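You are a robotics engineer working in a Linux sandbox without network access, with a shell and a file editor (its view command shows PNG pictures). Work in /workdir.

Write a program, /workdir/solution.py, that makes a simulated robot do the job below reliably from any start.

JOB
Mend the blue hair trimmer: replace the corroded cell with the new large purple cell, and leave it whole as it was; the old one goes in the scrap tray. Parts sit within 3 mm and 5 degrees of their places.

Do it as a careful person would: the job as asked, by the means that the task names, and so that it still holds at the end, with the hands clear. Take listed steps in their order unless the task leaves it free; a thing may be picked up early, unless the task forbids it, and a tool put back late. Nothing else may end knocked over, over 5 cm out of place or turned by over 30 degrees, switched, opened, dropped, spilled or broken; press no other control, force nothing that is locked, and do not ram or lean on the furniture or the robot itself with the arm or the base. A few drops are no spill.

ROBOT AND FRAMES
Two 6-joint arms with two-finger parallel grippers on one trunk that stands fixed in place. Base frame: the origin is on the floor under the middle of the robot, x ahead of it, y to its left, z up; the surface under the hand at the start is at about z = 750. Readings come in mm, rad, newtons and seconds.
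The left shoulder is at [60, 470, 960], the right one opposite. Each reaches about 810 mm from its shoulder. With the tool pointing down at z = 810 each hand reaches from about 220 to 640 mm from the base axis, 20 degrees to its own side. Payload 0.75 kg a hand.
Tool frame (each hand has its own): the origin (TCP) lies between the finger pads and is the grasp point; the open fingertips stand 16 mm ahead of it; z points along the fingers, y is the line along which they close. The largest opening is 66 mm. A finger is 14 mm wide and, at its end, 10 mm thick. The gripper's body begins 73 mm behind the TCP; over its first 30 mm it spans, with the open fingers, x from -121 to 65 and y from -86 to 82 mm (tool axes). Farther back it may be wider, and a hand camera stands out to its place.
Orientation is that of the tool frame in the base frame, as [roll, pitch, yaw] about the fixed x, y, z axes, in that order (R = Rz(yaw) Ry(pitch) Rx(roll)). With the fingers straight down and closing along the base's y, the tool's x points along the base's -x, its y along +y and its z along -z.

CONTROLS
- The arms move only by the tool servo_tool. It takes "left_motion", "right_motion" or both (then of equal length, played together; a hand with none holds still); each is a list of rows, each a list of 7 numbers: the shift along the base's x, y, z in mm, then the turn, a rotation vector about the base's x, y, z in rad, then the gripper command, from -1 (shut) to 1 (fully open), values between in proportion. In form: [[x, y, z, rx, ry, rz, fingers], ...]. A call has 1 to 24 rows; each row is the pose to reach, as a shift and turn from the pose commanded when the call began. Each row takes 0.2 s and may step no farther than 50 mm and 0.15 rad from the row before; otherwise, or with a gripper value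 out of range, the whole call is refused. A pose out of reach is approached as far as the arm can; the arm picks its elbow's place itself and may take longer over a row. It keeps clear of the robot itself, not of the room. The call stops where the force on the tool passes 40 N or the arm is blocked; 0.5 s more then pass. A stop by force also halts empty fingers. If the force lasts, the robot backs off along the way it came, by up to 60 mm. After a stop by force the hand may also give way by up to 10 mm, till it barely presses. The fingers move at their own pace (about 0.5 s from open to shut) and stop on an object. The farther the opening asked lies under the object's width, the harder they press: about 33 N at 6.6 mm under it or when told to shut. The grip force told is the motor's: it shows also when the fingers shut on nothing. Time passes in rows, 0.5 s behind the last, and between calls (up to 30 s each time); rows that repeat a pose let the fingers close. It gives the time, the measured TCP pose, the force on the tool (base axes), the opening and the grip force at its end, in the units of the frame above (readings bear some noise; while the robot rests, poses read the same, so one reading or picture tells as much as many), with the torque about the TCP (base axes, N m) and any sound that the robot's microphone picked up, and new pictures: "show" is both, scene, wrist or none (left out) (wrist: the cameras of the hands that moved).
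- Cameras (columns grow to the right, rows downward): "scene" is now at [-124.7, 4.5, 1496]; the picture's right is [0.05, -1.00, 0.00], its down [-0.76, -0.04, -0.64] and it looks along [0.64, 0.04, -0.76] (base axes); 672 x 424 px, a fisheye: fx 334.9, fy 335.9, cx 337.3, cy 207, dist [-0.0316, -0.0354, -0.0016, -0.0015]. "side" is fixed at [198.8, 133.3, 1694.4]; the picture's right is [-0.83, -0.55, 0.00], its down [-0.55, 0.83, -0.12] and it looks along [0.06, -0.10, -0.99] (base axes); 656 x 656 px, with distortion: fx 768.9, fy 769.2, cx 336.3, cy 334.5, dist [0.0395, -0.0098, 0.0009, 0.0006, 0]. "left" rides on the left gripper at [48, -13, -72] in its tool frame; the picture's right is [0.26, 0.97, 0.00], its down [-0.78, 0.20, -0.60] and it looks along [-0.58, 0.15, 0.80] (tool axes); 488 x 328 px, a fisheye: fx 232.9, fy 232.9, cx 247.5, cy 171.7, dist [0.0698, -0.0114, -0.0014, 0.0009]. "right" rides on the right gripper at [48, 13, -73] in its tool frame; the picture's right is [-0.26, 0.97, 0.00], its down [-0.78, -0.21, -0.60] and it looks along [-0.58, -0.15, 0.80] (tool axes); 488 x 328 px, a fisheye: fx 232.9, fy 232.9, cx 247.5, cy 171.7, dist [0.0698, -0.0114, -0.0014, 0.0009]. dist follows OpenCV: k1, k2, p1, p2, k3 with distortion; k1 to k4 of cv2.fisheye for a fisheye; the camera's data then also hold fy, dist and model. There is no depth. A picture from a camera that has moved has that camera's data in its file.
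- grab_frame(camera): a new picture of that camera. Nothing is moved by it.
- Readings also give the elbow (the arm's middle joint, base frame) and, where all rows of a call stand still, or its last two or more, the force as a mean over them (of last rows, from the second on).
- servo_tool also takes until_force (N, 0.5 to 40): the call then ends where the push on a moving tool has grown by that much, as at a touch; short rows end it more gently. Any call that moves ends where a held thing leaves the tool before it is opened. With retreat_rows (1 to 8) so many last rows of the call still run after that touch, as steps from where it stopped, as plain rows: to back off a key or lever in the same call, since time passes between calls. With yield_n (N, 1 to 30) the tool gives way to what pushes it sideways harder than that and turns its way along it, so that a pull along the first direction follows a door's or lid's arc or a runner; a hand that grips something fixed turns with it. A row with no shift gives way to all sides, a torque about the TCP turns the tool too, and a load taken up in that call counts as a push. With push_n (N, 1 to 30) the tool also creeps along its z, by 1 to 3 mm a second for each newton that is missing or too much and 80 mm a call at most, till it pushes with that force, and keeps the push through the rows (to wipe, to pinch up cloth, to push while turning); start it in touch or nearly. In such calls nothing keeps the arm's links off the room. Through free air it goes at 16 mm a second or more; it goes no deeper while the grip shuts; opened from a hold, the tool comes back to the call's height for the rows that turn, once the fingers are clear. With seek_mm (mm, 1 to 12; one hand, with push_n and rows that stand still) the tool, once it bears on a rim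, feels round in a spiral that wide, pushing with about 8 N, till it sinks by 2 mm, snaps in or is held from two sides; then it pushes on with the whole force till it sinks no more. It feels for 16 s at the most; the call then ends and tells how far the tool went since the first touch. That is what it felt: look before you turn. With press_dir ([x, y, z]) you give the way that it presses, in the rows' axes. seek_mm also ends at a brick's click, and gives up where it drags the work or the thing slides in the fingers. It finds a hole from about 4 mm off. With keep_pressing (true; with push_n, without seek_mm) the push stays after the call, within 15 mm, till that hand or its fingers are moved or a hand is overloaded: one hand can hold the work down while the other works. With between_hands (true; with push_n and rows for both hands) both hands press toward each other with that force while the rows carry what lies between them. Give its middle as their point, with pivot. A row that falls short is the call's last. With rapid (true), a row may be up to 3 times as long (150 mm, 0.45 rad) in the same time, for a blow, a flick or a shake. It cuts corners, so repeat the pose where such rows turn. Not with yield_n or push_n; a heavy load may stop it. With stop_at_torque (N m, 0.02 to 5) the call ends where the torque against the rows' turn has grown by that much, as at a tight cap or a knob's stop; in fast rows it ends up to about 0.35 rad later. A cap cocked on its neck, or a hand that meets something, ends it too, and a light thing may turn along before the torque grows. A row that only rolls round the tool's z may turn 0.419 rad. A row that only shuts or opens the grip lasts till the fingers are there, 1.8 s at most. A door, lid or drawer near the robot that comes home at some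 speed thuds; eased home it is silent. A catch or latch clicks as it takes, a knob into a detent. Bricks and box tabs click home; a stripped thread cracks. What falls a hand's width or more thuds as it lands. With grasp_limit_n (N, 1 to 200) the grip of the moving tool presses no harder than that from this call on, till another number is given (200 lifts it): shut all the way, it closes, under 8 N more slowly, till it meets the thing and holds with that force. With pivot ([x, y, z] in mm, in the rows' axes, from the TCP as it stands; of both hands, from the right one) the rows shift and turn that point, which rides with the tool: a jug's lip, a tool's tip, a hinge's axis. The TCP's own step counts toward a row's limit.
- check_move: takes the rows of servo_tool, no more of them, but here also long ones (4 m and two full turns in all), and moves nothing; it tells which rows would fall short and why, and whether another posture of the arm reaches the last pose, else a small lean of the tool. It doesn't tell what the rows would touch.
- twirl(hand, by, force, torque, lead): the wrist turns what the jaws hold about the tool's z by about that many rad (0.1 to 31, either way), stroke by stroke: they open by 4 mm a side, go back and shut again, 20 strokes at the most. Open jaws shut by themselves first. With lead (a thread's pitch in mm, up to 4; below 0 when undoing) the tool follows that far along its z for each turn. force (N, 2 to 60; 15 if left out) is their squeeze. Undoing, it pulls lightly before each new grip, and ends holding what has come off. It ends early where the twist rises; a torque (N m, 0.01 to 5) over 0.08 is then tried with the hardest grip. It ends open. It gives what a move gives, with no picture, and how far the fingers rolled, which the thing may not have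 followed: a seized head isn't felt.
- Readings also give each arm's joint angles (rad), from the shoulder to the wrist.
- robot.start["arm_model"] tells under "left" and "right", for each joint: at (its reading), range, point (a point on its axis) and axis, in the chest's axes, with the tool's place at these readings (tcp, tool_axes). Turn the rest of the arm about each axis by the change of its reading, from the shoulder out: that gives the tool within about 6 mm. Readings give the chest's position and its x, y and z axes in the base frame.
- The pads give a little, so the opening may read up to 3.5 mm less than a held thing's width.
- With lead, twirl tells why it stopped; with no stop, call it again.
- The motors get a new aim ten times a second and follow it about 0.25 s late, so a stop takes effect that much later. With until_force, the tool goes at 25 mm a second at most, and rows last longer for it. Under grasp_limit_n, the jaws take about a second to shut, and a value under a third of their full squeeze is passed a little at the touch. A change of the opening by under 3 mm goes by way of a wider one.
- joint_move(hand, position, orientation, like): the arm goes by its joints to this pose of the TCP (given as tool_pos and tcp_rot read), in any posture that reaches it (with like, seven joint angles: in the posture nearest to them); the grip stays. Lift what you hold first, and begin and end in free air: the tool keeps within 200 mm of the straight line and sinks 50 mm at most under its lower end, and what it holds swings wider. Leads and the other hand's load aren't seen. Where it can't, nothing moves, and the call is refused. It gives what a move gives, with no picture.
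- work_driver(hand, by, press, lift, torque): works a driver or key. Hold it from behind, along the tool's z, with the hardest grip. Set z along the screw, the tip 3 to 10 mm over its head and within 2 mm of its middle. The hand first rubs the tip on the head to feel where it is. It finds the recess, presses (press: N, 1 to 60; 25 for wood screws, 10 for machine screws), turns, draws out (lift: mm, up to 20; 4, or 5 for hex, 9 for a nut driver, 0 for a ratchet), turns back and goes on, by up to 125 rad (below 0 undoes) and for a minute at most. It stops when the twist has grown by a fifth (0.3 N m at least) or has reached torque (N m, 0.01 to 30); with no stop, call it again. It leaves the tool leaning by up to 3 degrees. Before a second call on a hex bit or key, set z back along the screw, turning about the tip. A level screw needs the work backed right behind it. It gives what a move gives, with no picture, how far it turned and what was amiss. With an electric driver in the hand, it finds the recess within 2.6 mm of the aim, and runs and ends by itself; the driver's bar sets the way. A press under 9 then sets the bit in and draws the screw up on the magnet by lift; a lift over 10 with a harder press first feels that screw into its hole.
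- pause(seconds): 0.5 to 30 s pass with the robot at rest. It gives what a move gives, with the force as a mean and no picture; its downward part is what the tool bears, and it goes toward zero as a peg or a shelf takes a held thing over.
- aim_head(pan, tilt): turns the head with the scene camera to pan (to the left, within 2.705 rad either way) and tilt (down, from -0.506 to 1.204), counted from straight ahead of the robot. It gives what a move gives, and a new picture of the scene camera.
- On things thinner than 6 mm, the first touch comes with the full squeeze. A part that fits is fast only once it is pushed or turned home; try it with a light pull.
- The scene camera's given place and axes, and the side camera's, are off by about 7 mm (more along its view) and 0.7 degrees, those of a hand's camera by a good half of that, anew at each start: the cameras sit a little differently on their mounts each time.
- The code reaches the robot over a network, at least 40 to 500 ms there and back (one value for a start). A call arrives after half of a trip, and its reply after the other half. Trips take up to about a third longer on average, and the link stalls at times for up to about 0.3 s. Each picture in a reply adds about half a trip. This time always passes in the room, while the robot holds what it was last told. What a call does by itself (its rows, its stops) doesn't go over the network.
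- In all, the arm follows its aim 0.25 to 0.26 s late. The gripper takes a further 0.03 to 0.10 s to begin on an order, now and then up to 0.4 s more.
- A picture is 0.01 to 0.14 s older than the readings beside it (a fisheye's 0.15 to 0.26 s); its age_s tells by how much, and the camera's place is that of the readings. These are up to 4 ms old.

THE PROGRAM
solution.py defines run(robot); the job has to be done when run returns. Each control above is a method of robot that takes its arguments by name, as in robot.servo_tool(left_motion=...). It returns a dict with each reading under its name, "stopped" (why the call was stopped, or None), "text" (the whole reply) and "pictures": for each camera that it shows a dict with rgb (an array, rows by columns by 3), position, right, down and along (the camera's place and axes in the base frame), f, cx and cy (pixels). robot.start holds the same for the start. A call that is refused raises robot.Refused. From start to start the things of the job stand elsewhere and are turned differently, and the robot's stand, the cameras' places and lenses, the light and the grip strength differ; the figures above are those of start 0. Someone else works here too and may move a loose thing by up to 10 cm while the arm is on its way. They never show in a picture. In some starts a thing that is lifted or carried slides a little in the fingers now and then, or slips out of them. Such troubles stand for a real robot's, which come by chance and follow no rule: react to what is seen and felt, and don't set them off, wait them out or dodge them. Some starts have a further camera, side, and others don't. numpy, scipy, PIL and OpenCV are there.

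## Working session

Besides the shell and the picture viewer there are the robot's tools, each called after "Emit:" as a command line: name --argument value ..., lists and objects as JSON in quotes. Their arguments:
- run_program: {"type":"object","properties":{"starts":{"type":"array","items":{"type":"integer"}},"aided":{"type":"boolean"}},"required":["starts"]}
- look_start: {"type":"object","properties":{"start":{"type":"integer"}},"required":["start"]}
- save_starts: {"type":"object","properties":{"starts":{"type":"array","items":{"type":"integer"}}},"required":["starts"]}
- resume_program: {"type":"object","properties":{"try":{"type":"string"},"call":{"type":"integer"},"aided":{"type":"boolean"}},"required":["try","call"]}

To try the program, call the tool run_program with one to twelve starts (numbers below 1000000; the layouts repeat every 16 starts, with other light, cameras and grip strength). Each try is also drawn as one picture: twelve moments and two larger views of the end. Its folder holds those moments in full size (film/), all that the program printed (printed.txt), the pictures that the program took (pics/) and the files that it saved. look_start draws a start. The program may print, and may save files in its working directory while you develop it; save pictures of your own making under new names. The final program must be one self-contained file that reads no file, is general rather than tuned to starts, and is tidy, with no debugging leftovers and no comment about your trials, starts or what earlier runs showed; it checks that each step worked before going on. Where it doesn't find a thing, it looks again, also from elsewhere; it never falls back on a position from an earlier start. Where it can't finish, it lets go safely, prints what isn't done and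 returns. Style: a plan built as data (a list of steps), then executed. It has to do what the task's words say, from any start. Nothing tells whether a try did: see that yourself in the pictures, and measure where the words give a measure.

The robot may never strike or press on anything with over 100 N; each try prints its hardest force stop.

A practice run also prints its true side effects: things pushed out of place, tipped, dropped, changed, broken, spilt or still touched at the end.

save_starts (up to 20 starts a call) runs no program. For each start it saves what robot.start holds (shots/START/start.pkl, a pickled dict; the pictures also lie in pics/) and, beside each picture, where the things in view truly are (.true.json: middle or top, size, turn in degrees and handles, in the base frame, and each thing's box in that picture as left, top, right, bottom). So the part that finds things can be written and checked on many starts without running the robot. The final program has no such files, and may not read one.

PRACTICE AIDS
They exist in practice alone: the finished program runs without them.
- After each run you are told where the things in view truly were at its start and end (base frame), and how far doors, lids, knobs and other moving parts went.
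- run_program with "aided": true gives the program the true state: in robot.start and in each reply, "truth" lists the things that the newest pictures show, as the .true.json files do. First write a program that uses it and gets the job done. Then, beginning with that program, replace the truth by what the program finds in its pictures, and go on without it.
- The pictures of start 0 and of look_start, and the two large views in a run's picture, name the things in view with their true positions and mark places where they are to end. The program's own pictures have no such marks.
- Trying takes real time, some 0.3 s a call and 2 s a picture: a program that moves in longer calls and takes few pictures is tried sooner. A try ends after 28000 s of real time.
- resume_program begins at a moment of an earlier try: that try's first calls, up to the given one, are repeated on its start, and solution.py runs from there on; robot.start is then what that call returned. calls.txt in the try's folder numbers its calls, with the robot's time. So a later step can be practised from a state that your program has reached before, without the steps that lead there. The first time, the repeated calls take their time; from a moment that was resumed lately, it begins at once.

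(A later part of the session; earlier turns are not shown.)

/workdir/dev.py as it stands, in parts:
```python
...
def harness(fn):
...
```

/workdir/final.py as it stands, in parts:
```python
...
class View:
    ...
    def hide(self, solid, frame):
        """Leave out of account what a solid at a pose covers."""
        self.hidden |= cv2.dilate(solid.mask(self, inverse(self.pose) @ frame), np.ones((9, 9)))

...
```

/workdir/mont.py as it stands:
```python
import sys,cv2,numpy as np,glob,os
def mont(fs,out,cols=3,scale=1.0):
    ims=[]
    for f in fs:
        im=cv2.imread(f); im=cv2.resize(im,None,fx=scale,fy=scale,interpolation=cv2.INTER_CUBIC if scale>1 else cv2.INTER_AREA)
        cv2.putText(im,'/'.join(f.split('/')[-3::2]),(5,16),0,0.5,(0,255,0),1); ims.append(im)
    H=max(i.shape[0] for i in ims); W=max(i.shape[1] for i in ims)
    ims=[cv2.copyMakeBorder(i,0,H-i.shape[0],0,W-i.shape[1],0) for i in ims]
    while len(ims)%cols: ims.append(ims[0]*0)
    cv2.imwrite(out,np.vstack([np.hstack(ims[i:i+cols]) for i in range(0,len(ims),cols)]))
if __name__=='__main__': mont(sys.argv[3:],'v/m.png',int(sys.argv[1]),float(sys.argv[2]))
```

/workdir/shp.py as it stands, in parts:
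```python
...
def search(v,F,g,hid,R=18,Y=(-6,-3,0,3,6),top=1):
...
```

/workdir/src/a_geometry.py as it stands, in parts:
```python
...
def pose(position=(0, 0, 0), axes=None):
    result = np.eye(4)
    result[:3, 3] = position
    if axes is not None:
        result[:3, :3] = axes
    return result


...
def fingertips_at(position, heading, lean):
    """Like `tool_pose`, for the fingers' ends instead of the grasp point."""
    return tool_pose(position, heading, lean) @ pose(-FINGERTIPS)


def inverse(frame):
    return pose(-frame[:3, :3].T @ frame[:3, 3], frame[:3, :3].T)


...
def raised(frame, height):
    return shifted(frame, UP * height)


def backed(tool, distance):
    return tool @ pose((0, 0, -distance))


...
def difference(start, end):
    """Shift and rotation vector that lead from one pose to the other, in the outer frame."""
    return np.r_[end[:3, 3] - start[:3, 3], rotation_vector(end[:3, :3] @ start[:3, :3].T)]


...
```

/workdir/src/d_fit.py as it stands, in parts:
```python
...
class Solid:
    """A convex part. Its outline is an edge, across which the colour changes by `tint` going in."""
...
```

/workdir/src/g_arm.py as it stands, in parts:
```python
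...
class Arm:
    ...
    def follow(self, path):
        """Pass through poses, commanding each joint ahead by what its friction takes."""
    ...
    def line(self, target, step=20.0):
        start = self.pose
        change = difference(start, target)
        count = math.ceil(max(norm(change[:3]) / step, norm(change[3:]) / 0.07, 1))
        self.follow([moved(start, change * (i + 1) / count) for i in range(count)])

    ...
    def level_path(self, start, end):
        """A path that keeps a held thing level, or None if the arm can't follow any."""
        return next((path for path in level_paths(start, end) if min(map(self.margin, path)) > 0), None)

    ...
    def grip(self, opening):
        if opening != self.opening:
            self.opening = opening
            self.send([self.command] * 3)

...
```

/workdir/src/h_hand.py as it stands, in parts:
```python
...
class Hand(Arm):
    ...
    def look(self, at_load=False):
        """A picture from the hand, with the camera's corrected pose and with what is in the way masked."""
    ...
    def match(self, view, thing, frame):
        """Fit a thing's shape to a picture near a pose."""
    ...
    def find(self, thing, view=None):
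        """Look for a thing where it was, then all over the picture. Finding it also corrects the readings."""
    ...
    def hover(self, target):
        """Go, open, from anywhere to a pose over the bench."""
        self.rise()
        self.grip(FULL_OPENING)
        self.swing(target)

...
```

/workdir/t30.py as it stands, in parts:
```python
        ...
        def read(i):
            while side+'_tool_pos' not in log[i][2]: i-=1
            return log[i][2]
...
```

```bash
cd /workdir && sed -n '/^STEP put_cover_on/,$p' runs/035_start59/out.txt | cut -c1-190 | head -70; python -c "
import cv2
im=cv2.imread('runs/035_start59/film.png'); print(im.shape)"; ls runs/035_start59/film | tail -4
```

```text
STEP put_cover_on log 226 t 403.7
[226] plan r wide cost 1.4 at [12.  0. 16.] axis [-4.3  0.  -9. ] roll 0 open 66.0 goal [387.1 103.8] -101
[231] see r cover 1.00/129 at [ 558.6 -179.8  743.4] -104.8 d=[2.6 1.1 3.1] [1.7 0.9 1.2] err=[-2.1 -9.7 -2.8] [-3.2 -3.8  8.4]
[233] see r cover 0.95/173 at [ 557.9 -178.8  740.1] -105.9 d=[ 1.2  0.1 -0.2] [ 1.7  0.2 -0.1] err=[-2.1 -6.8 -5.1] [-3.5 -3.2  7.5]
[241] see r cover 0.97/199 at [ 558.7 -178.8  740.4] -106.0 d=[0.8 0.8 0.1] [ 1.3 -0.1 -0.2] err=[-1.2 -5.8 -4.9] [-3.5 -2.6  7.5]
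[244] at grasp r t=440.1 e=[-0.3  0.2 -0.3] [ 0.1 -0.  -0.1] F=[-1.1  0.5 -2.3] w=65.8 m=0.38
[245] gripped r t=441.9 e=[-1.  -0.3  0.9] [-0.   0.   0.4] F=[-0.6  0.  -0.3] w=44.4 m=0.38
[247] held r cover 1.00/178 d=[0.5 0.7 0.8] [ 1.3  0.1 -0.2] w=44.4
[250] see r loaded 0.65/93 at [382.6 105.1 747.4] -103.1 d=[-0.4 -4.7 -2.6] [ 1.2  0.1 -2.3] err=[-1.6 -4.9 -4.9] [-3.5 -2.6  7.6]
[252] see r loaded 0.57/116 at [391.7 106.3 746.4] -100.2 d=[-3.5  5.6 -3.6] [-1.1 -0.9  1.2] err=[ 2.3 -5.2 -2.5] [-3.2 -2.5  8.9]
[254] held r cover 0.98/175 d=[ 0.2 -0.3 -0.4] [-0.4 -0.4  0.1] w=44.4
[259] lower 12 r t=469.2 e=[1.3 0.  9.7] [ 0.  -0.3 -0.3] F=[-0.7  0.1  1.2] w=44.4 m=0.18
[260] lower 9 r t=470.5 e=[ 1.6 -0.1  6.9] [-0.  -0.3 -0.3] F=[ 4.6 -1.8  1.6] w=44.4 m=0.19
[261] lower 6 r t=471.8 e=[ 1.6 -0.3  4.4] [-0.  -0.3 -0.3] F=[ 5.4 -2.5  1.3] w=44.4 m=0.19
[262] lower 3 r t=473.1 e=[-0.5  0.1  1.9] [ 0.   0.1 -0.1] F=[ 4.  -1.4  2.2] w=44.4 m=0.20
[263] lower 0 r t=474.4 e=[-0.9  0.2  1.7] [-0.2  0.3  0. ] F=[-2.7  0.8  5.9] w=44.4 m=0.21
[264] press r t=476.1 e=[0. 0. 0.] [0. 0. 0.] F=[ 1.  -1.1 11.7] w=44.4 m=0.20
[265] press r t=477.8 e=[0. 0. 0.] [0. 0. 0.] F=[-4.1  0.7 15.7] w=44.4 m=0.20
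[266] press r t=479.5 e=[0. 0. 0.] [0. 0. 0.] F=[-6.9  1.8 21.2] w=44.4 m=0.20
[271] see r closed 0.83/120 at [386.7  99.1 754.5] -98.6 d=[4.5 2.2 4.5] [ 2.4 -6.5  2.9] err=[ 2.3 -5.2 -2.5] [-3.2 -2.5  8.9]
[276] see l closed 0.77/86 at [382.  102.4 749.2] -101.4 d=[ 4.1 -3.7 -0.8] [-0.5  0.3 -2.2] err=[ 3.5 -6.7  0.4] [1.9 0.3 3. ]
[279] see l closed 0.82/79 at [384.1  99.8 757.5] -100.4 d=[2.8 1.7 7.5] [ 1.9 -3.3  0.8] err=[ 4.1 -6.1  1.1] [1.8 0.2 3.2]
[283] press l t=515.9 e=[0. 0. 0.] [0. 0. 0.] F=[0.6 0.8 8.6] w=0.1 m=0.37
[284] press l t=517.6 e=[0. 0. 0.] [0. 0. 0.] F=[-1.7 -0.1 15.4] w=0.1 m=0.37
[285] press l t=519.3 e=[0. 0. 0.] [0. 0. 0.] F=[-1.4  0.3 20.9] w=0.1 m=0.38
[286] press l t=521.0 e=[0. 0. 0.] [0. 0. 0.] F=[-3.1 -0.1 26.4] w=0.1 m=0.38
[291] see l closed 0.86/78 at [382.3 104.9 743.1] -101.0 d=[-2.2 -1.6 -6.9] [-1.5  1.6 -0.7] err=[ 4.1 -6.2 -7.2] [3.6 0.5 3.1]
[294] see l closed 0.76/114 at [385.4 104.9 756.1] -101.2 d=[-2.9  1.5  6.1] [ 1.1  2.9 -0.2] err=[ 4.1 -6.1  0.8] [2.2 0.  3.2]
[297] see l closed 0.83/57 at [679.   20.4 723.4] 92.7 d=[ 22.3 305.2 -26.6] [  -0.1    3.  -165.9] err=[ 4.2 -5.8 -3. ] [1.  0.6 3.1]
Trouble: the trimmer lies elsewhere
Trouble: no hand gets at the trimmer
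Trouble: no hand gets at the trimmer
Trouble: no hand gets at the trimmer
Trouble: no hand gets at the trimmer
Trouble: no hand gets at the trimmer
Trouble: no hand gets at the trimmer
Trouble: no hand gets at the trimmer
Trouble: no hand gets at the trimmer
STEP clear_hands log 303 t 556.1
Not done: put the cover back on; put the trimmer back where it lay; take the hands clear
END calls 303 t 556.1 real 966 cpu 68
(1000, 1280, 3)
08_281s.png
09_353s.png
10_463s.png
11_556s.png
```

```bash
cd /workdir && sed -n '/^STEP put_cover_on/,/^STEP put_trimmer/p' runs/035_start58/out.txt | cut -c1-170 | grep -v "see " | head -90
```

```text
STEP put_cover_on log 188 t 318.8
[188] plan r wide cost 0.0 at [12.  0. 16.] axis [-2.5  0.  -9.7] roll 0 open 66.0 goal [349.1  -7.5] -103
[200] at grasp r t=337.4 e=[-0.7 -0.3  0.1] [0.1 0.  0.2] F=[-0.5  0.9 -2.3] w=66.3 m=0.52
[201] gripped r t=339.1 e=[-1.2  0.9  2.7] [ 0.2  0.  -0. ] F=[ 0.1 -1.6 -3. ] w=44.4 m=0.52
[203] held r cover 1.00/163 d=[ 0.8 -0.   0. ] [-0.1  0.1 -0.2] w=44.4
[210] held r cover 1.00/163 d=[ 0.1 -0.1 -0.3] [-0.  -0.2  0. ] w=44.4
[216] lower 12 r t=368.4 e=[-0.1 -0.1 11.5] [-0.1  0.  -0.2] F=[-0.9  1.1  1.3] w=44.4 m=0.26
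[217] lower 9 r t=369.7 e=[ 1.3 -0.4  8.6] [-0.1  0.  -0.3] F=[-0.6 -0.   0.6] w=44.4 m=0.26
[218] lower 6 r t=370.9 e=[0.1 0.3 6.3] [-0.1  0.1 -0.2] F=[ 4.9 -1.7  0.6] w=44.4 m=0.27
[219] lower 3 r t=372.1 e=[-0.7  0.7  4.6] [-0.1  0.1 -0.2] F=[ 3.7 -1.3  1.9] w=44.4 m=0.27
[220] lower 0 r t=373.4 e=[-1.6  1.2  3.5] [0.2 0.6 0.1] F=[ 0.8 -1.5  8.3] w=44.4 m=0.28
[221] press r t=375.3 e=[0. 0. 0.] [0. 0. 0.] F=[ 1.  -0.3 11.7] w=44.4 m=0.27
[222] press r t=377.0 e=[0. 0. 0.] [0. 0. 0.] F=[-0.1 -0.  17.1] w=44.4 m=0.27
[223] press r t=378.7 e=[0. 0. 0.] [0. 0. 0.] F=[-1.7  0.6 22.5] w=44.4 m=0.27
[239] press r t=402.0 e=[0. 0. 0.] [0. 0. 0.] F=[ 2.1 -0.7 11.7] w=0.0 m=0.30
[240] press r t=403.7 e=[0. 0. 0.] [0. 0. 0.] F=[-1.9  0.2 17.8] w=0.0 m=0.30
[241] press r t=405.3 e=[0. 0. 0.] [0. 0. 0.] F=[-0.3 -0.3 22.3] w=0.0 m=0.30
[242] press r t=407.0 e=[0. 0. 0.] [0. 0. 0.] F=[-4.7 -0.1 26.4] w=0.0 m=0.30
[259] press l t=442.7 e=[0. 0. 0.] [0. 0. 0.] F=[-0.8  0.  13.3] w=0.4 m=0.44
[260] press l t=444.4 e=[0. 0. 0.] [0. 0. 0.] F=[-0.8 -1.3 19.3] w=0.4 m=0.44
[261] press l t=446.1 e=[0. 0. 0.] [0. 0. 0.] F=[-1.   0.9 22.3] w=0.4 m=0.44
[262] press l t=447.7 e=[0. 0. 0.] [0. 0. 0.] F=[-1.1 -0.1 28.4] w=0.4 m=0.44
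[281] press r t=483.8 e=[0. 0. 0.] [0. 0. 0.] F=[ 2.4  0.8 12.3] w=0.0 m=0.35
[282] press r t=485.4 e=[0. 0. 0.] [0. 0. 0.] F=[-2.6  0.7 15. ] w=0.0 m=0.34
[283] press r t=487.1 e=[0. 0. 0.] [0. 0. 0.] F=[-3.6  0.8 19.5] w=0.0 m=0.34
[284] press r t=488.8 e=[0. 0. 0.] [0. 0. 0.] F=[-3.7  0.4 24.7] w=0.0 m=0.33
[309] at grasp l t=531.6 e=[ 1.5 -2.6  2. ] [-0.1  0.1  0.3] F=[ 4.3 -6.1 12.7] w=64.9 m=0.40
[310] gripped l t=533.3 e=[0.6 5.7 1. ] [ 1.   0.2 -0.8] F=[ 8.8  2.7 20. ] w=41.2 m=0.42
[321] at grasp r t=551.3 e=[-0.5  0.1  0.3] [-0.2 -0.2 -0.1] F=[-2.2 -0.   1.8] w=65.9 m=0.25
[322] gripped r t=553.8 e=[ 0.1  1.  -0.3] [-0.2 -0.2 -0.1] F=[ 2.1 -1.4  4.1] w=44.7 m=0.25
[323] pull 5 r t=555.0 e=[0.3 0.1 3.4] [ 0.2 -0.1 -0. ] F=[-4.4  1.5 -4.2] w=44.7 m=0.25
[324] pull 10 r t=556.3 e=[0.5 0.  8.5] [ 0.2 -0.1  0.1] F=[-4.2  2.6 -3.7] w=44.7 m=0.26
[325] pull 16 r t=557.6 e=[-0.2 -0.7 14.9] [-0.1 -0.4  0.4] F=[ 0.2 -0.  -3.5] w=44.7 m=0.29
[326] pull 24 r t=559.0 e=[ 1.   0.1 22. ] [ 0.1 -0.3  0.1] F=[-5.1  2.  -2.9] w=44.7 m=0.29
[327] pull 45.0 r t=560.7 e=[ 0.7  0.5 43.6] [ 0.3 -0.4  0.1] F=[-0.2  0.  -3.7] w=44.7 m=0.34
[335] held r cover 0.99/159 d=[ 0.6 -0.3 -0.4] [-0.4 -0.4  0.1] w=44.7
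Trouble: the cover doesn't snap in
[336] plan r wide cost 4.0 at [-25.5   0.2  20.5] axis [-4.9  0.1 -8.7] roll 0.0 open 66.0 goal [ 458.5 -166.4] -94
[338] held r cover 0.94/151 d=[-0.1 -0.1 -0.1] [-0.4  0.2 -0. ] w=44.7
[339] lower 14 r t=583.3 e=[ 1.4  0.6 12.3] [-0.5 -0.2 -0.4] F=[0.3 1.9 1.1] w=44.7 m=0.45
[340] lower 7 r t=584.6 e=[1.  1.3 6.1] [-0.   0.1 -0.4] F=[-1.   0.9  2.8] w=44.7 m=0.43
[341] lower 3 r t=585.8 e=[0.7 1.5 4.8] [ 0.   0.3 -0.6] F=[-0.1  0.6  4.8] w=44.7 m=0.42
[342] lower -1 r t=587.1 e=[-0.3  1.8  0.6] [-0.   0.  -0.4] F=[ 3.5 -4.   5. ] w=44.7 m=0.42
[343] lower -5 r t=588.3 e=[-0.9  2.9  0.4] [ 0.2  0.3 -0.5] F=[ 2.2  0.3 11. ] w=44.7 m=0.41
[351] plan r wide cost 0.0 at [12.  0. 16.] axis [-2.5  0.  -9.7] roll 0 open 66.0 goal [355.5  -7.1] -104
[359] at grasp r t=617.1 e=[-0.1 -0.3 -0.3] [0.  0.  0.1] F=[0.  1.  1.7] w=66.1 m=0.50
[360] gripped r t=619.5 e=[-0.5 -0.6 -1.2] [-0.1  0.   0. ] F=[ 0.4 -0.7  5. ] w=44.2 m=0.49
[362] held r cover 1.00/163 d=[0.1 0.1 1.5] [ 0.1  0.1 -0.2] w=44.2
[369] held r cover 1.00/166 d=[ 0.1 -0.1 -0.2] [ 0.  -0.2  0. ] w=44.2
[372] lower 12 r t=645.4 e=[ 0.2 -0.3 11.7] [ 0.2 -0.2  0.1] F=[ 4.1 -1.5  1.5] w=44.2 m=0.27
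[373] lower 9 r t=646.7 e=[-1.9 -1.4 10.5] [-0.1  0.4  0.2] F=[ 2.1 -0.2  2.1] w=44.2 m=0.28
[374] lower 6 r t=648.0 e=[ 0.3 -1.2  5. ] [-0.  -0.   0.4] F=[-0.4 -0.3  1.1] w=44.2 m=0.28
[375] lower 3 r t=649.3 e=[ 1.  -1.4  1.8] [-0.1 -0.3  0.3] F=[ 2.3 -1.9  2.9] w=44.2 m=0.28
[376] lower 0 r t=650.5 e=[0.2 0.3 1.4] [ 0.3  0.  -0.1] F=[ 1.1 -1.4  5.2] w=44.2 m=0.27
[377] !! t=652.2 ['heard: snap']
[377] press r t=652.2 e=[0. 0. 0.] [0. 0. 0.] F=[-0.2 -1.7  8.7] w=44.2 m=0.27
[378] press r t=653.9 e=[0. 0. 0.] [0. 0. 0.] F=[-2.2  0.2 14.5] w=44.2 m=0.27
STEP put_trimmer_back log 383 t 660.3
```

```bash
cd /workdir && python mont.py 2 0.75 runs/035_start59/ov/250_loaded.jpg runs/035_start59/ov/252_loaded.jpg runs/035_start59/ov/294_closed.jpg runs/035_start59/ov/297_closed.jpg; grep -E "see . loaded" runs/035_start58/out.txt | cut -c1-170; grep -h "see . loaded" runs/035_*/out.txt | awk '{print $5}' | tr '\n' ' '
```

```text
[94] see l loaded 0.73/214 at [349.1  -6.9 746.5] -103.8 d=[ 1.4  0.2 -3.5] [ 0.4  1.1 -1.4] err=[11.3 -3.4 10.6] [-2.   0.5  2.9]
[96] see l loaded 0.77/354 at [347.8  -6.9 752.3] -103.3 d=[ 0.9 -1.   2.3] [ 0.7  1.8 -0.4] err=[10.2 -1.7 12.7] [-2.6  0.3  3.6]
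[103] see l loaded 0.68/347 at [347.   -7.2 750.9] -103.7 d=[ 1.1 -1.8  0.9] [-0.3  0.8 -0.5] err=[11.8 -0.6 10.3] [-3.4  0.9  3.7]
[112] see r loaded 0.89/243 at [348.8  -8.  750.8] -104.8 d=[1.5 0.2 0.8] [-1.2  0.3 -1.5] err=[-4.7 -5.7  1.3] [ 0.7 -1.4  0.2]
[115] see r loaded 0.91/262 at [347.8  -7.1 750.6] -103.7 d=[ 0.1 -0.8  0.6] [-1.6 -0.4  0.2] err=[-4.3 -4.7  0.7] [ 0.5 -1.6  1. ]
[119] see r loaded 0.88/279 at [348.5  -7.  750.3] -103.8 d=[-0.  -0.1  0.3] [-0.5 -0.1 -0.1] err=[-3.7 -4.9  0. ] [ 0.7 -1.7  1. ]
[188] see r loaded 0.87/238 at [349.   -7.7 748.6] -102.9 d=[ 0.5  0.5 -1.4] [ 0.1 -0.   0.5] err=[-2.6 -5.5 -0.8] [ 0.6 -1.6  1.8]
[206] see r loaded 0.67/104 at [344.4  -5.4 747.9] -103.4 d=[-0.9 -4.1 -2.1] [ 0.2  0.7 -0.2] err=[-5.  -4.2 -0. ] [ 0.6 -1.6  1.4]
[208] see r loaded 0.76/170 at [350.2  -9.5 751. ] -103.4 d=[1.8 3.3 1. ] [ 1.1  0.2 -0.2] err=[-2.  -5.2  2. ] [ 0.3 -1.4  1.5]
[365] see r loaded 0.69/116 at [349.1  -4.4 748.3] -103.6 d=[-1.1 -6.8 -1.7] [ 0.2 -0.5  0.5] err=[-5.1 -0.8 -0.3] [ 0.6 -1.5  1.2]
[367] see r loaded 0.79/174 at [354.8  -9.2 750.3] -104.4 d=[2.9 2.8 0.3] [ 0.7  0.7 -0.5] err=[-1.8 -2.4  1. ] [ 0.8 -1.5  1. ]
0.79/256 0.77/359 0.69/358 0.78/218 0.88/265 0.86/267 0.86/237 0.69/136 0.73/124 0.74/230 0.78/351 0.77/396 0.93/243 0.90/251 0.89/281 0.87/229 0.93/191 0.84/132 0.68/212 0.76/359 0.62/328 0.88/232 0.86/256 0.87/282 0.87/255 0.69/99 0.86/169 0.66/199 0.72/328 0.66/337 0.84/217 0.89/252 0.85/268 0.92/237 0.70/124 0.75/100 0.73/218 0.81/364 0.72/364 0.92/248 0.86/253 0.88/293 0.92/259 0.84/113 0.85/185 0.77/227 0.78/349 0.66/331 0.83/228 0.89/256 0.82/269 0.86/228 0.72/111 0.64/128 0.78/231 0.75/339 0.67/344 0.87/232 0.89/259 0.87/286 0.90/242 0.79/106 0.77/159 0.68/203 0.76/348 0.74/375 0.82/230 0.84/246 0.90/291 0.86/236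 0.75/127 0.77/153 0.67/209 0.73/333 0.67/342 0.87/244 0.80/244 0.75/261 0.92/244 0.66/90 0.70/173 0.67/205 0.73/343 0.69/348 0.86/241 0.81/248 0.84/291 0.74/204 0.70/102 0.73/154 0.73/214 0.77/354 0.68/347 0.89/243 0.91/262 0.88/279 0.87/238 0.67/104 0.76/170 0.69/116 0.79/174 0.69/206 0.71/321 0.65/332 0.84/226 0.74/221 0.74/241 0.79/216 0.65/93 0.57/116 
```

View /workdir/v/m.png

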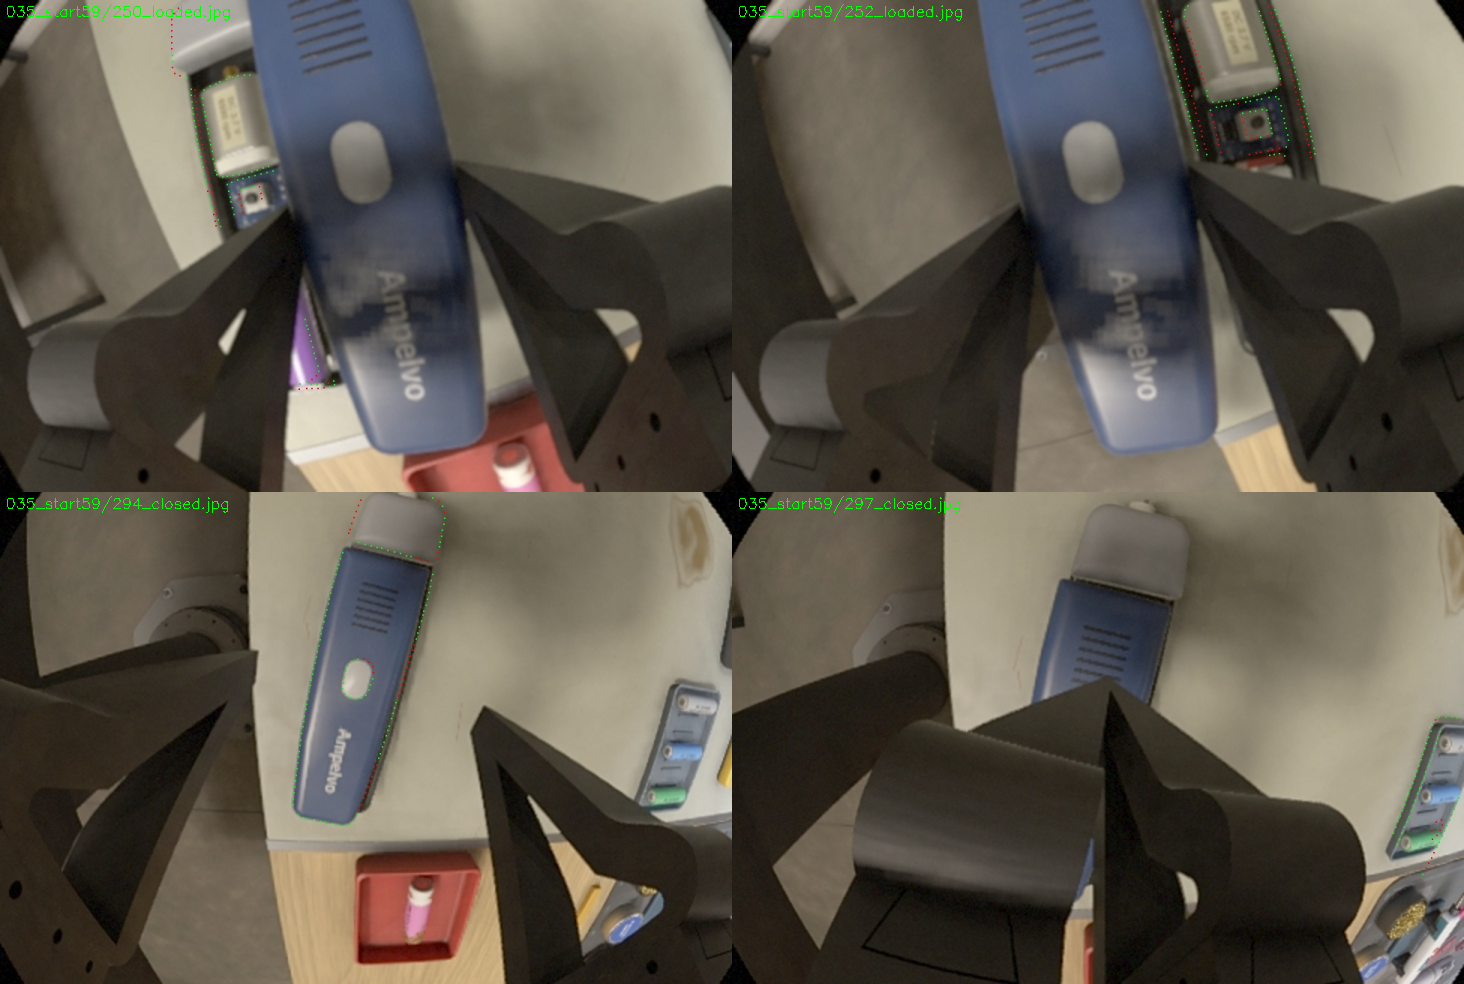

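```bash
cd /workdir && cat > t34.py <<'EOF'
import glob,re
for f in sorted(glob.glob('runs/0[23][0-9]_*/out.txt')):
    t=open(f).read()
    if 'STEP put_cover_on' not in t: continue
    t=t[t.index('STEP put_cover_on'):]; t=t.split('STEP put_trimmer_back')[0]
    for blk in t.split(' plan ')[1:]:
        L=blk.split('\n'); g=next((i for i,l in enumerate(L) if ' gripped ' in l),None)
        if g is None: continue
        s=[re.search(r'(\S+)/(\d+) at .* d=\[(.*?)\] \[(.*?)\]',l) for l in L[g:] if re.search('see . loaded',l)]
        if not s: continue
        lo=[l for l in L if 'lower 0' in l]; np_=0; snap=False
        for l in L[g:]:
            if 'snap' in l and 'heard' in l: snap=True; break
            np_+=' press ' in l
        after=next((re.search(r' d=\[(.*?)\] \[(.*?)\]',l) for l in L[g:] if re.search('see . closed',l)),None)
        print(f[5:-8].ljust(12),L[0][0],re.search(r'axis \[(.*?)\]',L[0])[1].split()[0].rjust(5),' | '.join(f"{m[1]} {' '.join(m[3].split())} r{m[4].split()[0]}" for m in s[:2]).ljust(62),'e',' '.join(re.search(r'e=\[(.*?)\]',lo[0])[1].split()).ljust(14) if lo else '-','snap@%d'%np_ if snap else 'NO', ' '.join(after[1].split()[:2]) if after else '')
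EOF
python t34.py | tail -50; python mont.py 2 0.75 runs/035_start58/ov/206_loaded.jpg runs/035_start58/ov/208_loaded.jpg $(ls runs/035_start58/ov/2[23]*closed.jpg | head -2)
```

```text
027_start0   r  -2.5 0.77 -1.7 -5.8 3.7 r-3.3 | 0.64 -3.4 4. -3. r-0.3              e -1.4 0.5 2.7   snap@0 -2.8 -2.
027_start11  r  -4.3 0.71 -0.9 -6.6 -0.6 r-1.5 | 0.84 3.3 3.3 -1.7 r0.5             e -0.8 0.6 2.5   snap@2 -0.2 -2.3
027_start2   r  -2.5 0.84 1.1 -4.2 -3. r-0.2 | 0.76 -2.3 2.2 2.6 r0.7               e 0.1 0.9 0.9    snap@0 0.2 0.3
027_start3   r  -2.5 0.79 -3.9 -5.3 0.4 r1. | 0.77 1.6 -2.5 -4.8 r-0.1              e -0.5 0.6 1.5   snap@0 0. 0.2
027_start4   r    0. 0.92 3.5 -0.5 4.1 r-1.2 | 0.74 -5. -0.1 -1. r1.7               e 1. -0.3 -0.1   snap@0 -0.6 0.1
030_start1   r  -4.3 0.71 -8.6 -8.5 1.6 r0.4 | 0.70 -4.3 2. -0.4 r-0.1              e -2.7 0.4 6.4   snap@3 0.7 -3.7
030_start10  r  -2.5 0.70 -1.6 -5.3 -2.5 r0.3 | 0.70 1.3 2.4 2.1 r0.2               e 0.2 0.1 -0.1   snap@0 0.7 -0.5
030_start12  r  -2.5 0.69 2.1 -5.2 0.5 r-2.7 | 0.53 -0.9 2. -1.5 r-0.8              e -0.9 0.1 3.6   snap@3 -3.1 0.9
030_start13  r  -2.5 0.77 -3.2 -7.1 0.2 r0. | 0.78 0.4 3.3 -0. r0.7                 e -2.8 1.3 2.2   snap@0 -2.2 0.5
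030_start14  r  -2.5 0.85 -2.1 -5.6 -2.4 r0.3 | 0.87 -1.8 2.4 2.1 r1.5              e 0.3 -0.1 1.7   snap@0 -0.3 -0.7
030_start15  r  -4.3 0.74 1.2 -4.3 0.5 r-0.8                                        e -1.4 0.7 2.6   snap@0 -1.8 -0.
030_start5   r  -2.5 0.85 -3.5 -8.5 -0.2 r-1.6 | 0.94 -3. 1.3 1.9 r0.4              e -0.1 0.3 0.2   snap@0 -0.3 -1.9
030_start6   r  -4.3 0.77 -0.8 -5.9 9.4 r-1.8 | 0.79 -2.8 -1.9 -3.5 r0.4            e -0.4 1.9 4.1   snap@2 -1.5 -1.5
030_start7   r  -2.5 0.77 2.2 1.4 -1.8 r1.8 | 0.90 -1. 2.5 1.7 r0.1                 e 0.4 0.7 0.7    snap@0 0.7 -1.
030_start8   r    0. 0.94 -5.1 1.4 10.9 r-2.7 | 0.74 3.7 -0.6 -0.4 r1.5             e - NO 
030_start8   r  -4.3 0.69 10.6 0.7 3.6 r1.2 | 0.73 -1.3 0.8 3.2 r-1.3               e - NO 
030_start8   r  -4.3 0.70 -3.3 -2.3 3.1 r-0.9 | 0.75 1.6 0.8 3.2 r-0.8              e - NO 
030_start9   r  -2.5 0.76 -5.3 -4.5 -1.8 r0.5 | 0.82 2.7 3.2 -0.3 r1.5              e -0.5 0.8 0.8   snap@0 0.8 -2.
035_start48  r  -2.5 0.69 2.8 3.3 -0.4 r0.2 | 0.73 -1.5 1. 10.2 r-0.                e 0.4 0. -1.3    snap@0 3.5 -5.2
035_start49  l   2.5 0.93 -2.3 1.6 2. r0.3 | 0.84 1. -1.3 -2. r-3.                  e -0.1 -1.1 1.9  snap@0 0.1 1.2
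035_start50  r  -4.3 0.69 -3.2 -3.8 -4.1 r0.4 | 0.86 -1.9 4.1 2. r0.7               e 0.1 0. 1.6     snap@0 1.7 -1.
035_start51  r  -2.5 0.70 -2.4 1.8 3.4 r0.5 | 0.75 4.4 -1.8 -4.8 r-0.1              e -0.7 0.8 1.9   snap@0 -1.3 -0.5
035_start52  r  -2.5 0.84 1.9 0.3 -1.6 r0.1 | 0.85 -1.9 2.7 1.3 r0.4                e 0. -0.3 0.5    snap@0 0.7 -2.7
035_start53  r  -2.5 0.72 0.6 -2.4 -1.4 r0.3 | 0.64 -0.5 1.4 3.3 r-0.1              e -0.4 0.7 3.2   snap@0 -1. -2.8
035_start54  r  -2.5 0.79 3.4 -4.8 2.6 r-1.9 | 0.77 1. 1.5 -0.7 r-0.2               e -0.2 0.6 1.8   snap@0 -1. -1.6
035_start55  l   4.3 0.75 1.3 -4.8 2.5 r-3.5 | 0.77 -0.4 1.6 1.1 r1.3               e -0.4 -1.6 1.7  snap@3 1. 1.2
035_start56  r  -4.3 0.66 4.4 -0.4 -0.1 r2. | 0.70 -3.1 1.4 2.3 r-1.2               e -2. -0.2 1.8   snap@0 0.3 -2.5
035_start57  r  -2.5 0.70 -3.5 1.8 -3.9 r-0.3 | 0.73 2.8 3.3 0.1 r-0.2              e 0.2 0.2 0.6    snap@0 0.6 -2.5
035_start58  r  -2.5 0.67 -0.9 -4.1 -2.1 r0.2 | 0.76 1.8 3.3 1. r1.1                e -1.6 1.2 3.5   NO -1.1 1.1
035_start58  r  -2.5 0.69 -1.1 -6.8 -1.7 r0.2 | 0.79 2.9 2.8 0.3 r0.7               e 0.2 0.3 1.4    snap@0 -0.5 0.7
035_start59  r  -4.3 0.65 -0.4 -4.7 -2.6 r1.2 | 0.57 -3.5 5.6 -3.6 r-1.1            e -0.9 0.2 1.7   NO 4.5 2.2
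```

View /workdir/v/m.png

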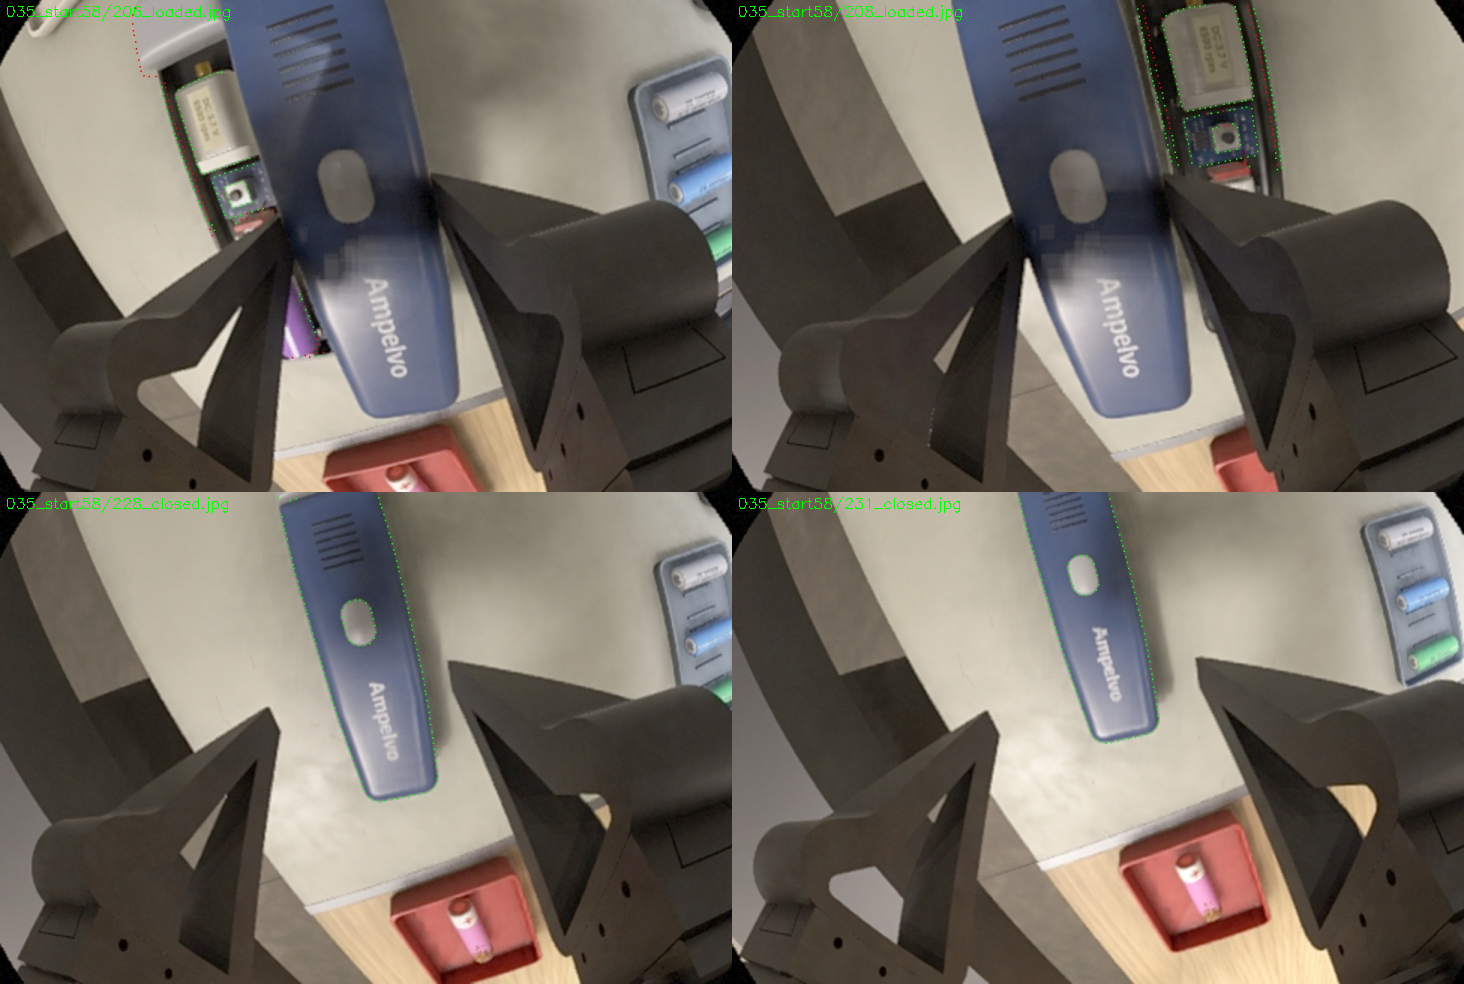

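```bash
cd /workdir && sed -n '186,191p' runs/035_start58/calls.txt | cut -c1-140; grep STEP runs/035_start58/out.txt runs/035_start59/out.txt
cat >> dev.py <<'EOF'
def load_job(px,path,stepname):
    job=pickle.load(open(f'/workdir/runs/{path}/ck_{stepname}.pkl','rb')); job.rig.robot=px; job.rig.reply={**job.rig.reply,**px.start}
    job.trimmer.shape={'closed':CLOSED,'loaded':LOADED,'empty':EMPTY}[job.trimmer.shape]
    for t in (job.cover,):
        t.shape=COVER
    job.cover.fitting=COVER_FITTING; job.old_cell.fitting=job.new_cell.fitting=CELL_FITTING
    return job
EOF
cat > solution.py <<'EOF'
import sys; sys.path.insert(0,'/workdir')
from dev import *
def exp(px):
    job=load_job(px,'035_start58','put_cover_on'); h=job.right; T=job.trimmer
    g=fingertips_at((12,0,16),math.pi,0.25)
    h.hover(backed(T.pose@g,80)); h.find(T); h.line(raised(T.pose@g,45)); h.find(T); h.grip(44.4)
    F=T.pose.copy()
    for y,z in [(0,45),(50,32),(-50,32),(0,24),(0,16),(0,32),(-50,32),(50,32),(0,24),(0,16),(25,32),(50,32),(25,32),(0,32),(-25,32),(-50,32),(-25,32),(0,32),(0,16)]:
        tgt=F@pose((0,y,z))@g
        h.follow(h.level_path(h.pose,tgt))
        v=h.look(); r=h.match(v,T,F); d=difference(np.eye(4),inverse(F)@v.pose@r.seen)
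        v.hide(Solid(COVER.hull),h.pose@inverse(g)); r2=h.match(v,T,F); d2=difference(np.eye(4),inverse(F)@v.pose@r2.seen)
        print(f'Done {y:4} {z} {r.share:.2f}/{r.count} {d[:3]} {np.degrees(d[3:])} | {r2.share:.2f}/{r2.count} {d2[:3]} {np.degrees(d2[3:])}')
run=harness(exp)
EOF
```

```text
186 317.2 s servo_tool
187 318.8 s servo_tool
188 319.2 s grab_frame
189 322.4 s servo_tool
190 325.6 s servo_tool
191 325.9 s grab_frame
runs/035_start58/out.txt:STEP survey log 0 t 0.0
runs/035_start58/out.txt:STEP take_cover_off log 6 t 12.1
runs/035_start58/out.txt:STEP scrap_old_cell log 89 t 148.1
runs/035_start58/out.txt:STEP fit_new_cell log 146 t 256.5
runs/035_start58/out.txt:STEP put_cover_on log 188 t 318.8
runs/035_start58/out.txt:STEP put_trimmer_back log 383 t 660.3
runs/035_start58/out.txt:STEP park log 413 t 706.7
runs/035_start59/out.txt:STEP survey log 0 t 0.0
runs/035_start59/out.txt:STEP take_cover_off log 6 t 12.1
runs/035_start59/out.txt:STEP scrap_old_cell log 89 t 151.2
runs/035_start59/out.txt:STEP fit_new_cell log 154 t 270.3
runs/035_start59/out.txt:STEP put_cover_on log 226 t 403.7
runs/035_start59/out.txt:STEP clear_hands log 303 t 556.1
```

Emit:
resume_program --try "035_start58" --call 188

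```text
start 58: the program ran to its end; ended at 315 s after 1 calls; force stops 0; side effects: none; picture: runs/036_start58/film.png
truly, at the start (base frame, mm): large trimmer shell middle [396.0, -44.0, 764.0], turned -129.0 degrees; large purple cell middle [278.0, 6.0, 759.0], turned -82.0 degrees; blue trimmer cover middle [385.0, -58.0, 769.0], turned -129.0 degrees; scrap tray top [330.0, -235.0, 754.0], turned -90.0 degrees; scrap tray middle [330.0, -235.0, 762.0], turned -90.0 degrees; flux brush middle [518.0, -303.0, 754.0], turned -92.0 degrees; flux tin lid middle [584.0, -298.0, 768.0], turned 90.0 degrees; new parts tray middle [325.0, 170.0, 756.0], turned -90.0 degrees; flux tin middle [584.0, -298.0, 761.0], turned 90.0 degrees; brass wool pot middle [584.0, -218.0, 766.0], turned 90.0 degrees; computer mouse middle [585.0, -400.0, 772.0], turned 174.0 degrees; battery cell middle [555.0, -130.0, 759.0], turned 180.0 degrees; stubby screwdriver middle [518.0, -460.0, 766.0], turned 95.0 degrees; contact cleaner nozzle middle [584.0, -566.0, 964.0], slid to -0.0 (shut 0.0, open 3.0); cordless soldering iron middle [654.0, -250.0, 784.0], turned 90.0 degrees; battery cell middle [555.0, -88.0, 759.0], turned 180.0 degrees
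truly, at the end (base frame, mm): large trimmer shell middle [351.0, 0.0, 764.0], turned -103.0 degrees; large trimmer motor middle [358.0, 31.0, 763.0], turned -103.0 degrees; switch board middle [350.0, -3.0, 764.0], turned -103.0 degrees; large purple cell middle [339.0, -52.0, 763.0], turned -102.0 degrees; blue trimmer cover middle [458.0, -196.0, 760.0], turned -91.0 degrees; corroded cell middle [333.0, -235.0, 763.0], turned -89.0 degrees; scrap tray top [330.0, -235.0, 754.0], turned -90.0 degrees; scrap tray middle [330.0, -235.0, 762.0], turned -90.0 degrees; battery cell middle [555.0, -46.0, 759.0], turned 180.0 degrees; battery cell middle [555.0, -88.0, 759.0], turned 180.0 degrees; spare cell tray middle [555.0, -90.0, 754.0], turned 90.0 degrees; battery cell middle [555.0, -130.0, 759.0], turned 180.0 degrees; new parts tray middle [325.0, 170.0, 756.0], turned -90.0 degrees; brass wool pot middle [584.0, -218.0, 766.0], turned 90.0 degrees; charger button middle [608.0, 70.0, 775.0], slid to -0.0 (shut 0.0, open 1.0); cell charger middle [620.0, 40.0, 768.0], turned -90.0 degrees
truly, parts that move: contact cleaner nozzle slides from 0 (shut) to 3 (open) mm: -0 at the start, -0 to -0 on the way, -0 at the end; charger button slides from 0 (shut) to 1 (open) mm: -0 at the start, -0 to -0 on the way, -0 at the end; cell charger spring contact slides from -1 (shut) to 2 (open) mm: -0.6 at the start, -0.6 to -0.6 on the way, -0.6 at the end
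END calls 1 t 315.0 real 2 cpu 1
.find(T); h.line(raised(T.pose@g,45)); h.find(T); h.grip(44.4)
    ~~~~~~~^^^^^^^^^^^^^^^^^^^^^
  File "/workdir/src/h_hand.py", line 130, in hover
    self.swing(target)
    ~~~~~~~~~~^^^^^^^^
  File "/workdir/src/g_arm.py", line 92, in swing
    first, last = (self.kinematics.joints(self.as_read(frame)) for frame in (start, target))
    ^^^^^^^^^^^
  File "/workdir/src/g_arm.py", line 92, in <genexpr>
    first, last = (self.kinematics.joints(self.as_read(frame)) for frame in (start, target))
                   ~~~~~~~~~~~~~~~~~~~~~~^^^^^^^^^^^^^^^^^^^^^
  File "/workdir/src/a_geometry.py", line 154, in joints
    raise Failure("a pose is out of reach")
dev.Failure: a pose is out of reach
```

```bash
cd /workdir && sed -i 's/fingertips_at((12,0,16),math.pi,0.25)/fingertips_at((12,0,16),0,0.25)/' solution.py
```

```text
(no output)
```

Emit:
resume_program --try "035_start58" --call 188

```text
start 58: the program ran to its end; ended at 393 s after 44 calls; force stops 0; side effects: none; picture: runs/037_start58/film.png
truly, at the start (base frame, mm): large trimmer shell middle [396.0, -44.0, 764.0], turned -129.0 degrees; large purple cell middle [278.0, 6.0, 759.0], turned -82.0 degrees; blue trimmer cover middle [385.0, -58.0, 769.0], turned -129.0 degrees; scrap tray top [330.0, -235.0, 754.0], turned -90.0 degrees; scrap tray middle [330.0, -235.0, 762.0], turned -90.0 degrees; flux brush middle [518.0, -303.0, 754.0], turned -92.0 degrees; flux tin lid middle [584.0, -298.0, 768.0], turned 90.0 degrees; new parts tray middle [325.0, 170.0, 756.0], turned -90.0 degrees; flux tin middle [584.0, -298.0, 761.0], turned 90.0 degrees; brass wool pot middle [584.0, -218.0, 766.0], turned 90.0 degrees; computer mouse middle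 [585.0, -400.0, 772.0], turned 174.0 degrees; battery cell middle [555.0, -130.0, 759.0], turned 180.0 degrees; stubby screwdriver middle [518.0, -460.0, 766.0], turned 95.0 degrees; contact cleaner nozzle middle [584.0, -566.0, 964.0], slid to -0.0 (shut 0.0, open 3.0); cordless soldering iron middle [654.0, -250.0, 784.0], turned 90.0 degrees; battery cell middle [555.0, -88.0, 759.0], turned 180.0 degrees
truly, at the end (base frame, mm): large trimmer shell middle [351.0, 0.0, 764.0], turned -103.0 degrees; large trimmer motor middle [358.0, 31.0, 763.0], turned -103.0 degrees; switch board middle [350.0, -3.0, 764.0], turned -103.0 degrees; large purple cell middle [339.0, -52.0, 763.0], turned -102.0 degrees; blue trimmer cover middle [458.0, -196.0, 760.0], turned -91.0 degrees; corroded cell middle [333.0, -235.0, 763.0], turned -89.0 degrees; scrap tray top [330.0, -235.0, 754.0], turned -90.0 degrees; new parts tray middle [325.0, 170.0, 756.0], turned -90.0 degrees; battery cell middle [555.0, -46.0, 759.0], turned 180.0 degrees; scrap tray middle [330.0, -235.0, 762.0], turned -90.0 degrees; battery cell middle [555.0, -88.0, 759.0], turned 180.0 degrees; spare cell tray middle [555.0, -90.0, 754.0], turned 90.0 degrees; battery cell middle [555.0, -130.0, 759.0], turned 180.0 degrees; charger button middle [608.0, 70.0, 775.0], slid to -0.0 (shut 0.0, open 1.0); cell charger middle [620.0, 40.0, 768.0], turned -90.0 degrees; cell charger spring contact middle [637.0, 62.0, 780.0], slid to -0.6 (shut -1.0, open 2.0)
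truly, parts that move: contact cleaner nozzle slides from 0 (shut) to 3 (open) mm: -0 at the start, -0 to -0 on the way, -0 at the end; charger button slides from 0 (shut) to 1 (open) mm: -0 at the start, -0 to -0 on the way, -0 at the end; cell charger spring contact slides from -1 (shut) to 2 (open) mm: -0.6 at the start, -0.6 to -0.6 on the way, -0.6 at the end
Done    0 45 0.80/318 [-0.1 -0.2 -0.2] [-0.7  0.3 -0.1] | 0.00/0 [-0. -0.  0.] [0. 0. 0.]
Done   50 32 0.83/255 [-0.6 -0.3  1.4] [-0.   0.9 -0.5] | 0.77/108 [-0.6 -2.  -1.1] [ 0.3  0.8 -0.6]
Done  -50 32 0.88/197 [0.2 1.  1.4] [ 0.7  0.9 -0.3] | 0.89/199 [0.2 1.  1.5] [ 0.7  0.9 -0.3]
Done    0 24 0.80/351 [ 0.3 -0.4  0.3] [-1.1  0.2 -0.2] | 0.00/0 [ 0. -0.  0.] [0. 0. 0.]
Done    0 16 0.78/351 [ 0.1 -0.5  0.5] [-1.1  0.2 -0.2] | 0.00/0 [-0.  0.  0.] [0. 0. 0.]
Done    0 32 0.79/336 [-0.  -0.3  0.1] [-0.9 -0.  -0.1] | 0.00/0 [-0.  0.  0.] [0. 0. 0.]
Done  -50 32 0.90/214 [0.4 0.9 2. ] [ 0.4 -0.5 -0.6] | 0.89/183 [0.3 0.8 2.3] [ 0.2 -0.1 -0.5]
Done   50 32 0.80/246 [-0.9 -0.3  0.9] [-0.   1.  -0.4] | 0.74/106 [-0.6 -1.7 -0.9] [ 0.4 -0.4  0.1]
Done    0 24 0.81/358 [-0.1 -0.3  0.3] [-0.9 -0.1 -0.1] | 0.00/0 [-0.  0.  0.] [0. 0. 0.]
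Done    0 16 0.77/352 [-0.  -0.   0.4] [-1.2 -0.1 -0.1] | 0.00/0 [-0.  0.  0.] [0. 0. 0.]
Done   25 32 0.76/289 [-0.2 -0.6 -0.3] [-1.3  0.3 -0. ] | 0.74/55 [ -8.9  -7.5 -15. ] [-0.1  0.  -0.4]
Done   50 32 0.82/251 [-0.7 -0.3  1.4] [ 0.3  1.2 -0.6] | 0.75/110 [-0.5 -2.1 -1.1] [ 0.5 -0.2 -0. ]
Done   25 32 0.79/300 [-0.4 -0.8 -0.1] [-1.4  0.6 -0.1] | 0.79/60 [-11.2  -5.5 -10.5] [-0.   0.1 -0.5]
Done    0 32 0.81/346 [-0.2 -0.2 -0.2] [-0.9  0.2 -0.1] | 0.00/0 [-0.  0.  0.] [0. 0. 0.]
Done  -25 32 0.91/291 [ 0.2  0.7 -0.1] [ 0.1  0.7 -0.7] | 0.84/91 [ 0.2  1.1 -0.3] [1.  0.9 0.2]
Done  -50 32 0.89/203 [0.  1.2 1.5] [ 0.8  0.5 -0.4] | 0.88/186 [0.  1.1 1.7] [ 0.7  0.7 -0.4]
Done  -25 32 0.92/292 [0.1 0.6 0.2] [ 0.   0.5 -0.5] | 0.85/91 [0.  0.8 0.1] [0.9 1.  0.2]
Done    0 32 0.81/340 [-0.  -0.1  0.1] [-0.6  0.3 -0.2] | 0.00/0 [-0.  0.  0.] [0. 0. 0.]
Done    0 16 0.78/360 [ 0.1 -0.   0.6] [-0.9  0.1 -0.2] | 0.00/0 [-0. -0.  0.] [0. 0. 0.]
END calls 44 t 392.2 real 123 cpu 36
```

```bash
cd /workdir && python - <<'EOF'
s=open('solution.py').read()
a=s.index('[(0,45)'); b=s.index(':\n',a)
s=s[:a]+'[(0,45),(50,32),(56,32),(62,32),(68,32),(75,32),(75,26),(68,26),(62,26),(56,26),(0,32),(-44,32),(-50,32),(-56,32),(-62,32),(-68,32),(-62,26),(-50,26),(0,16)]'+s[b:]
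open('solution.py','w').write(s)
EOF
ls runs/035_start58/ov | grep -E "^(2[2-9]|3[01])" | tr '\n' ' '; python mont.py 2 0.9 $(ls runs/035_start58/ov/2[45]*closed.jpg | tail -2) $(ls runs/035_start58/ov/3[01]*closed.jpg | tail -2)
```

```text
228_closed.jpg 231_closed.jpg 234_closed.jpg 247_closed.jpg 252_closed.jpg 255_closed.jpg 267_closed.jpg 272_closed.jpg 275_closed.jpg 289_closed.jpg 294_closed.jpg 296_closed.jpg 302_closed.jpg 313_closed.jpg 315_closed.jpg 
```

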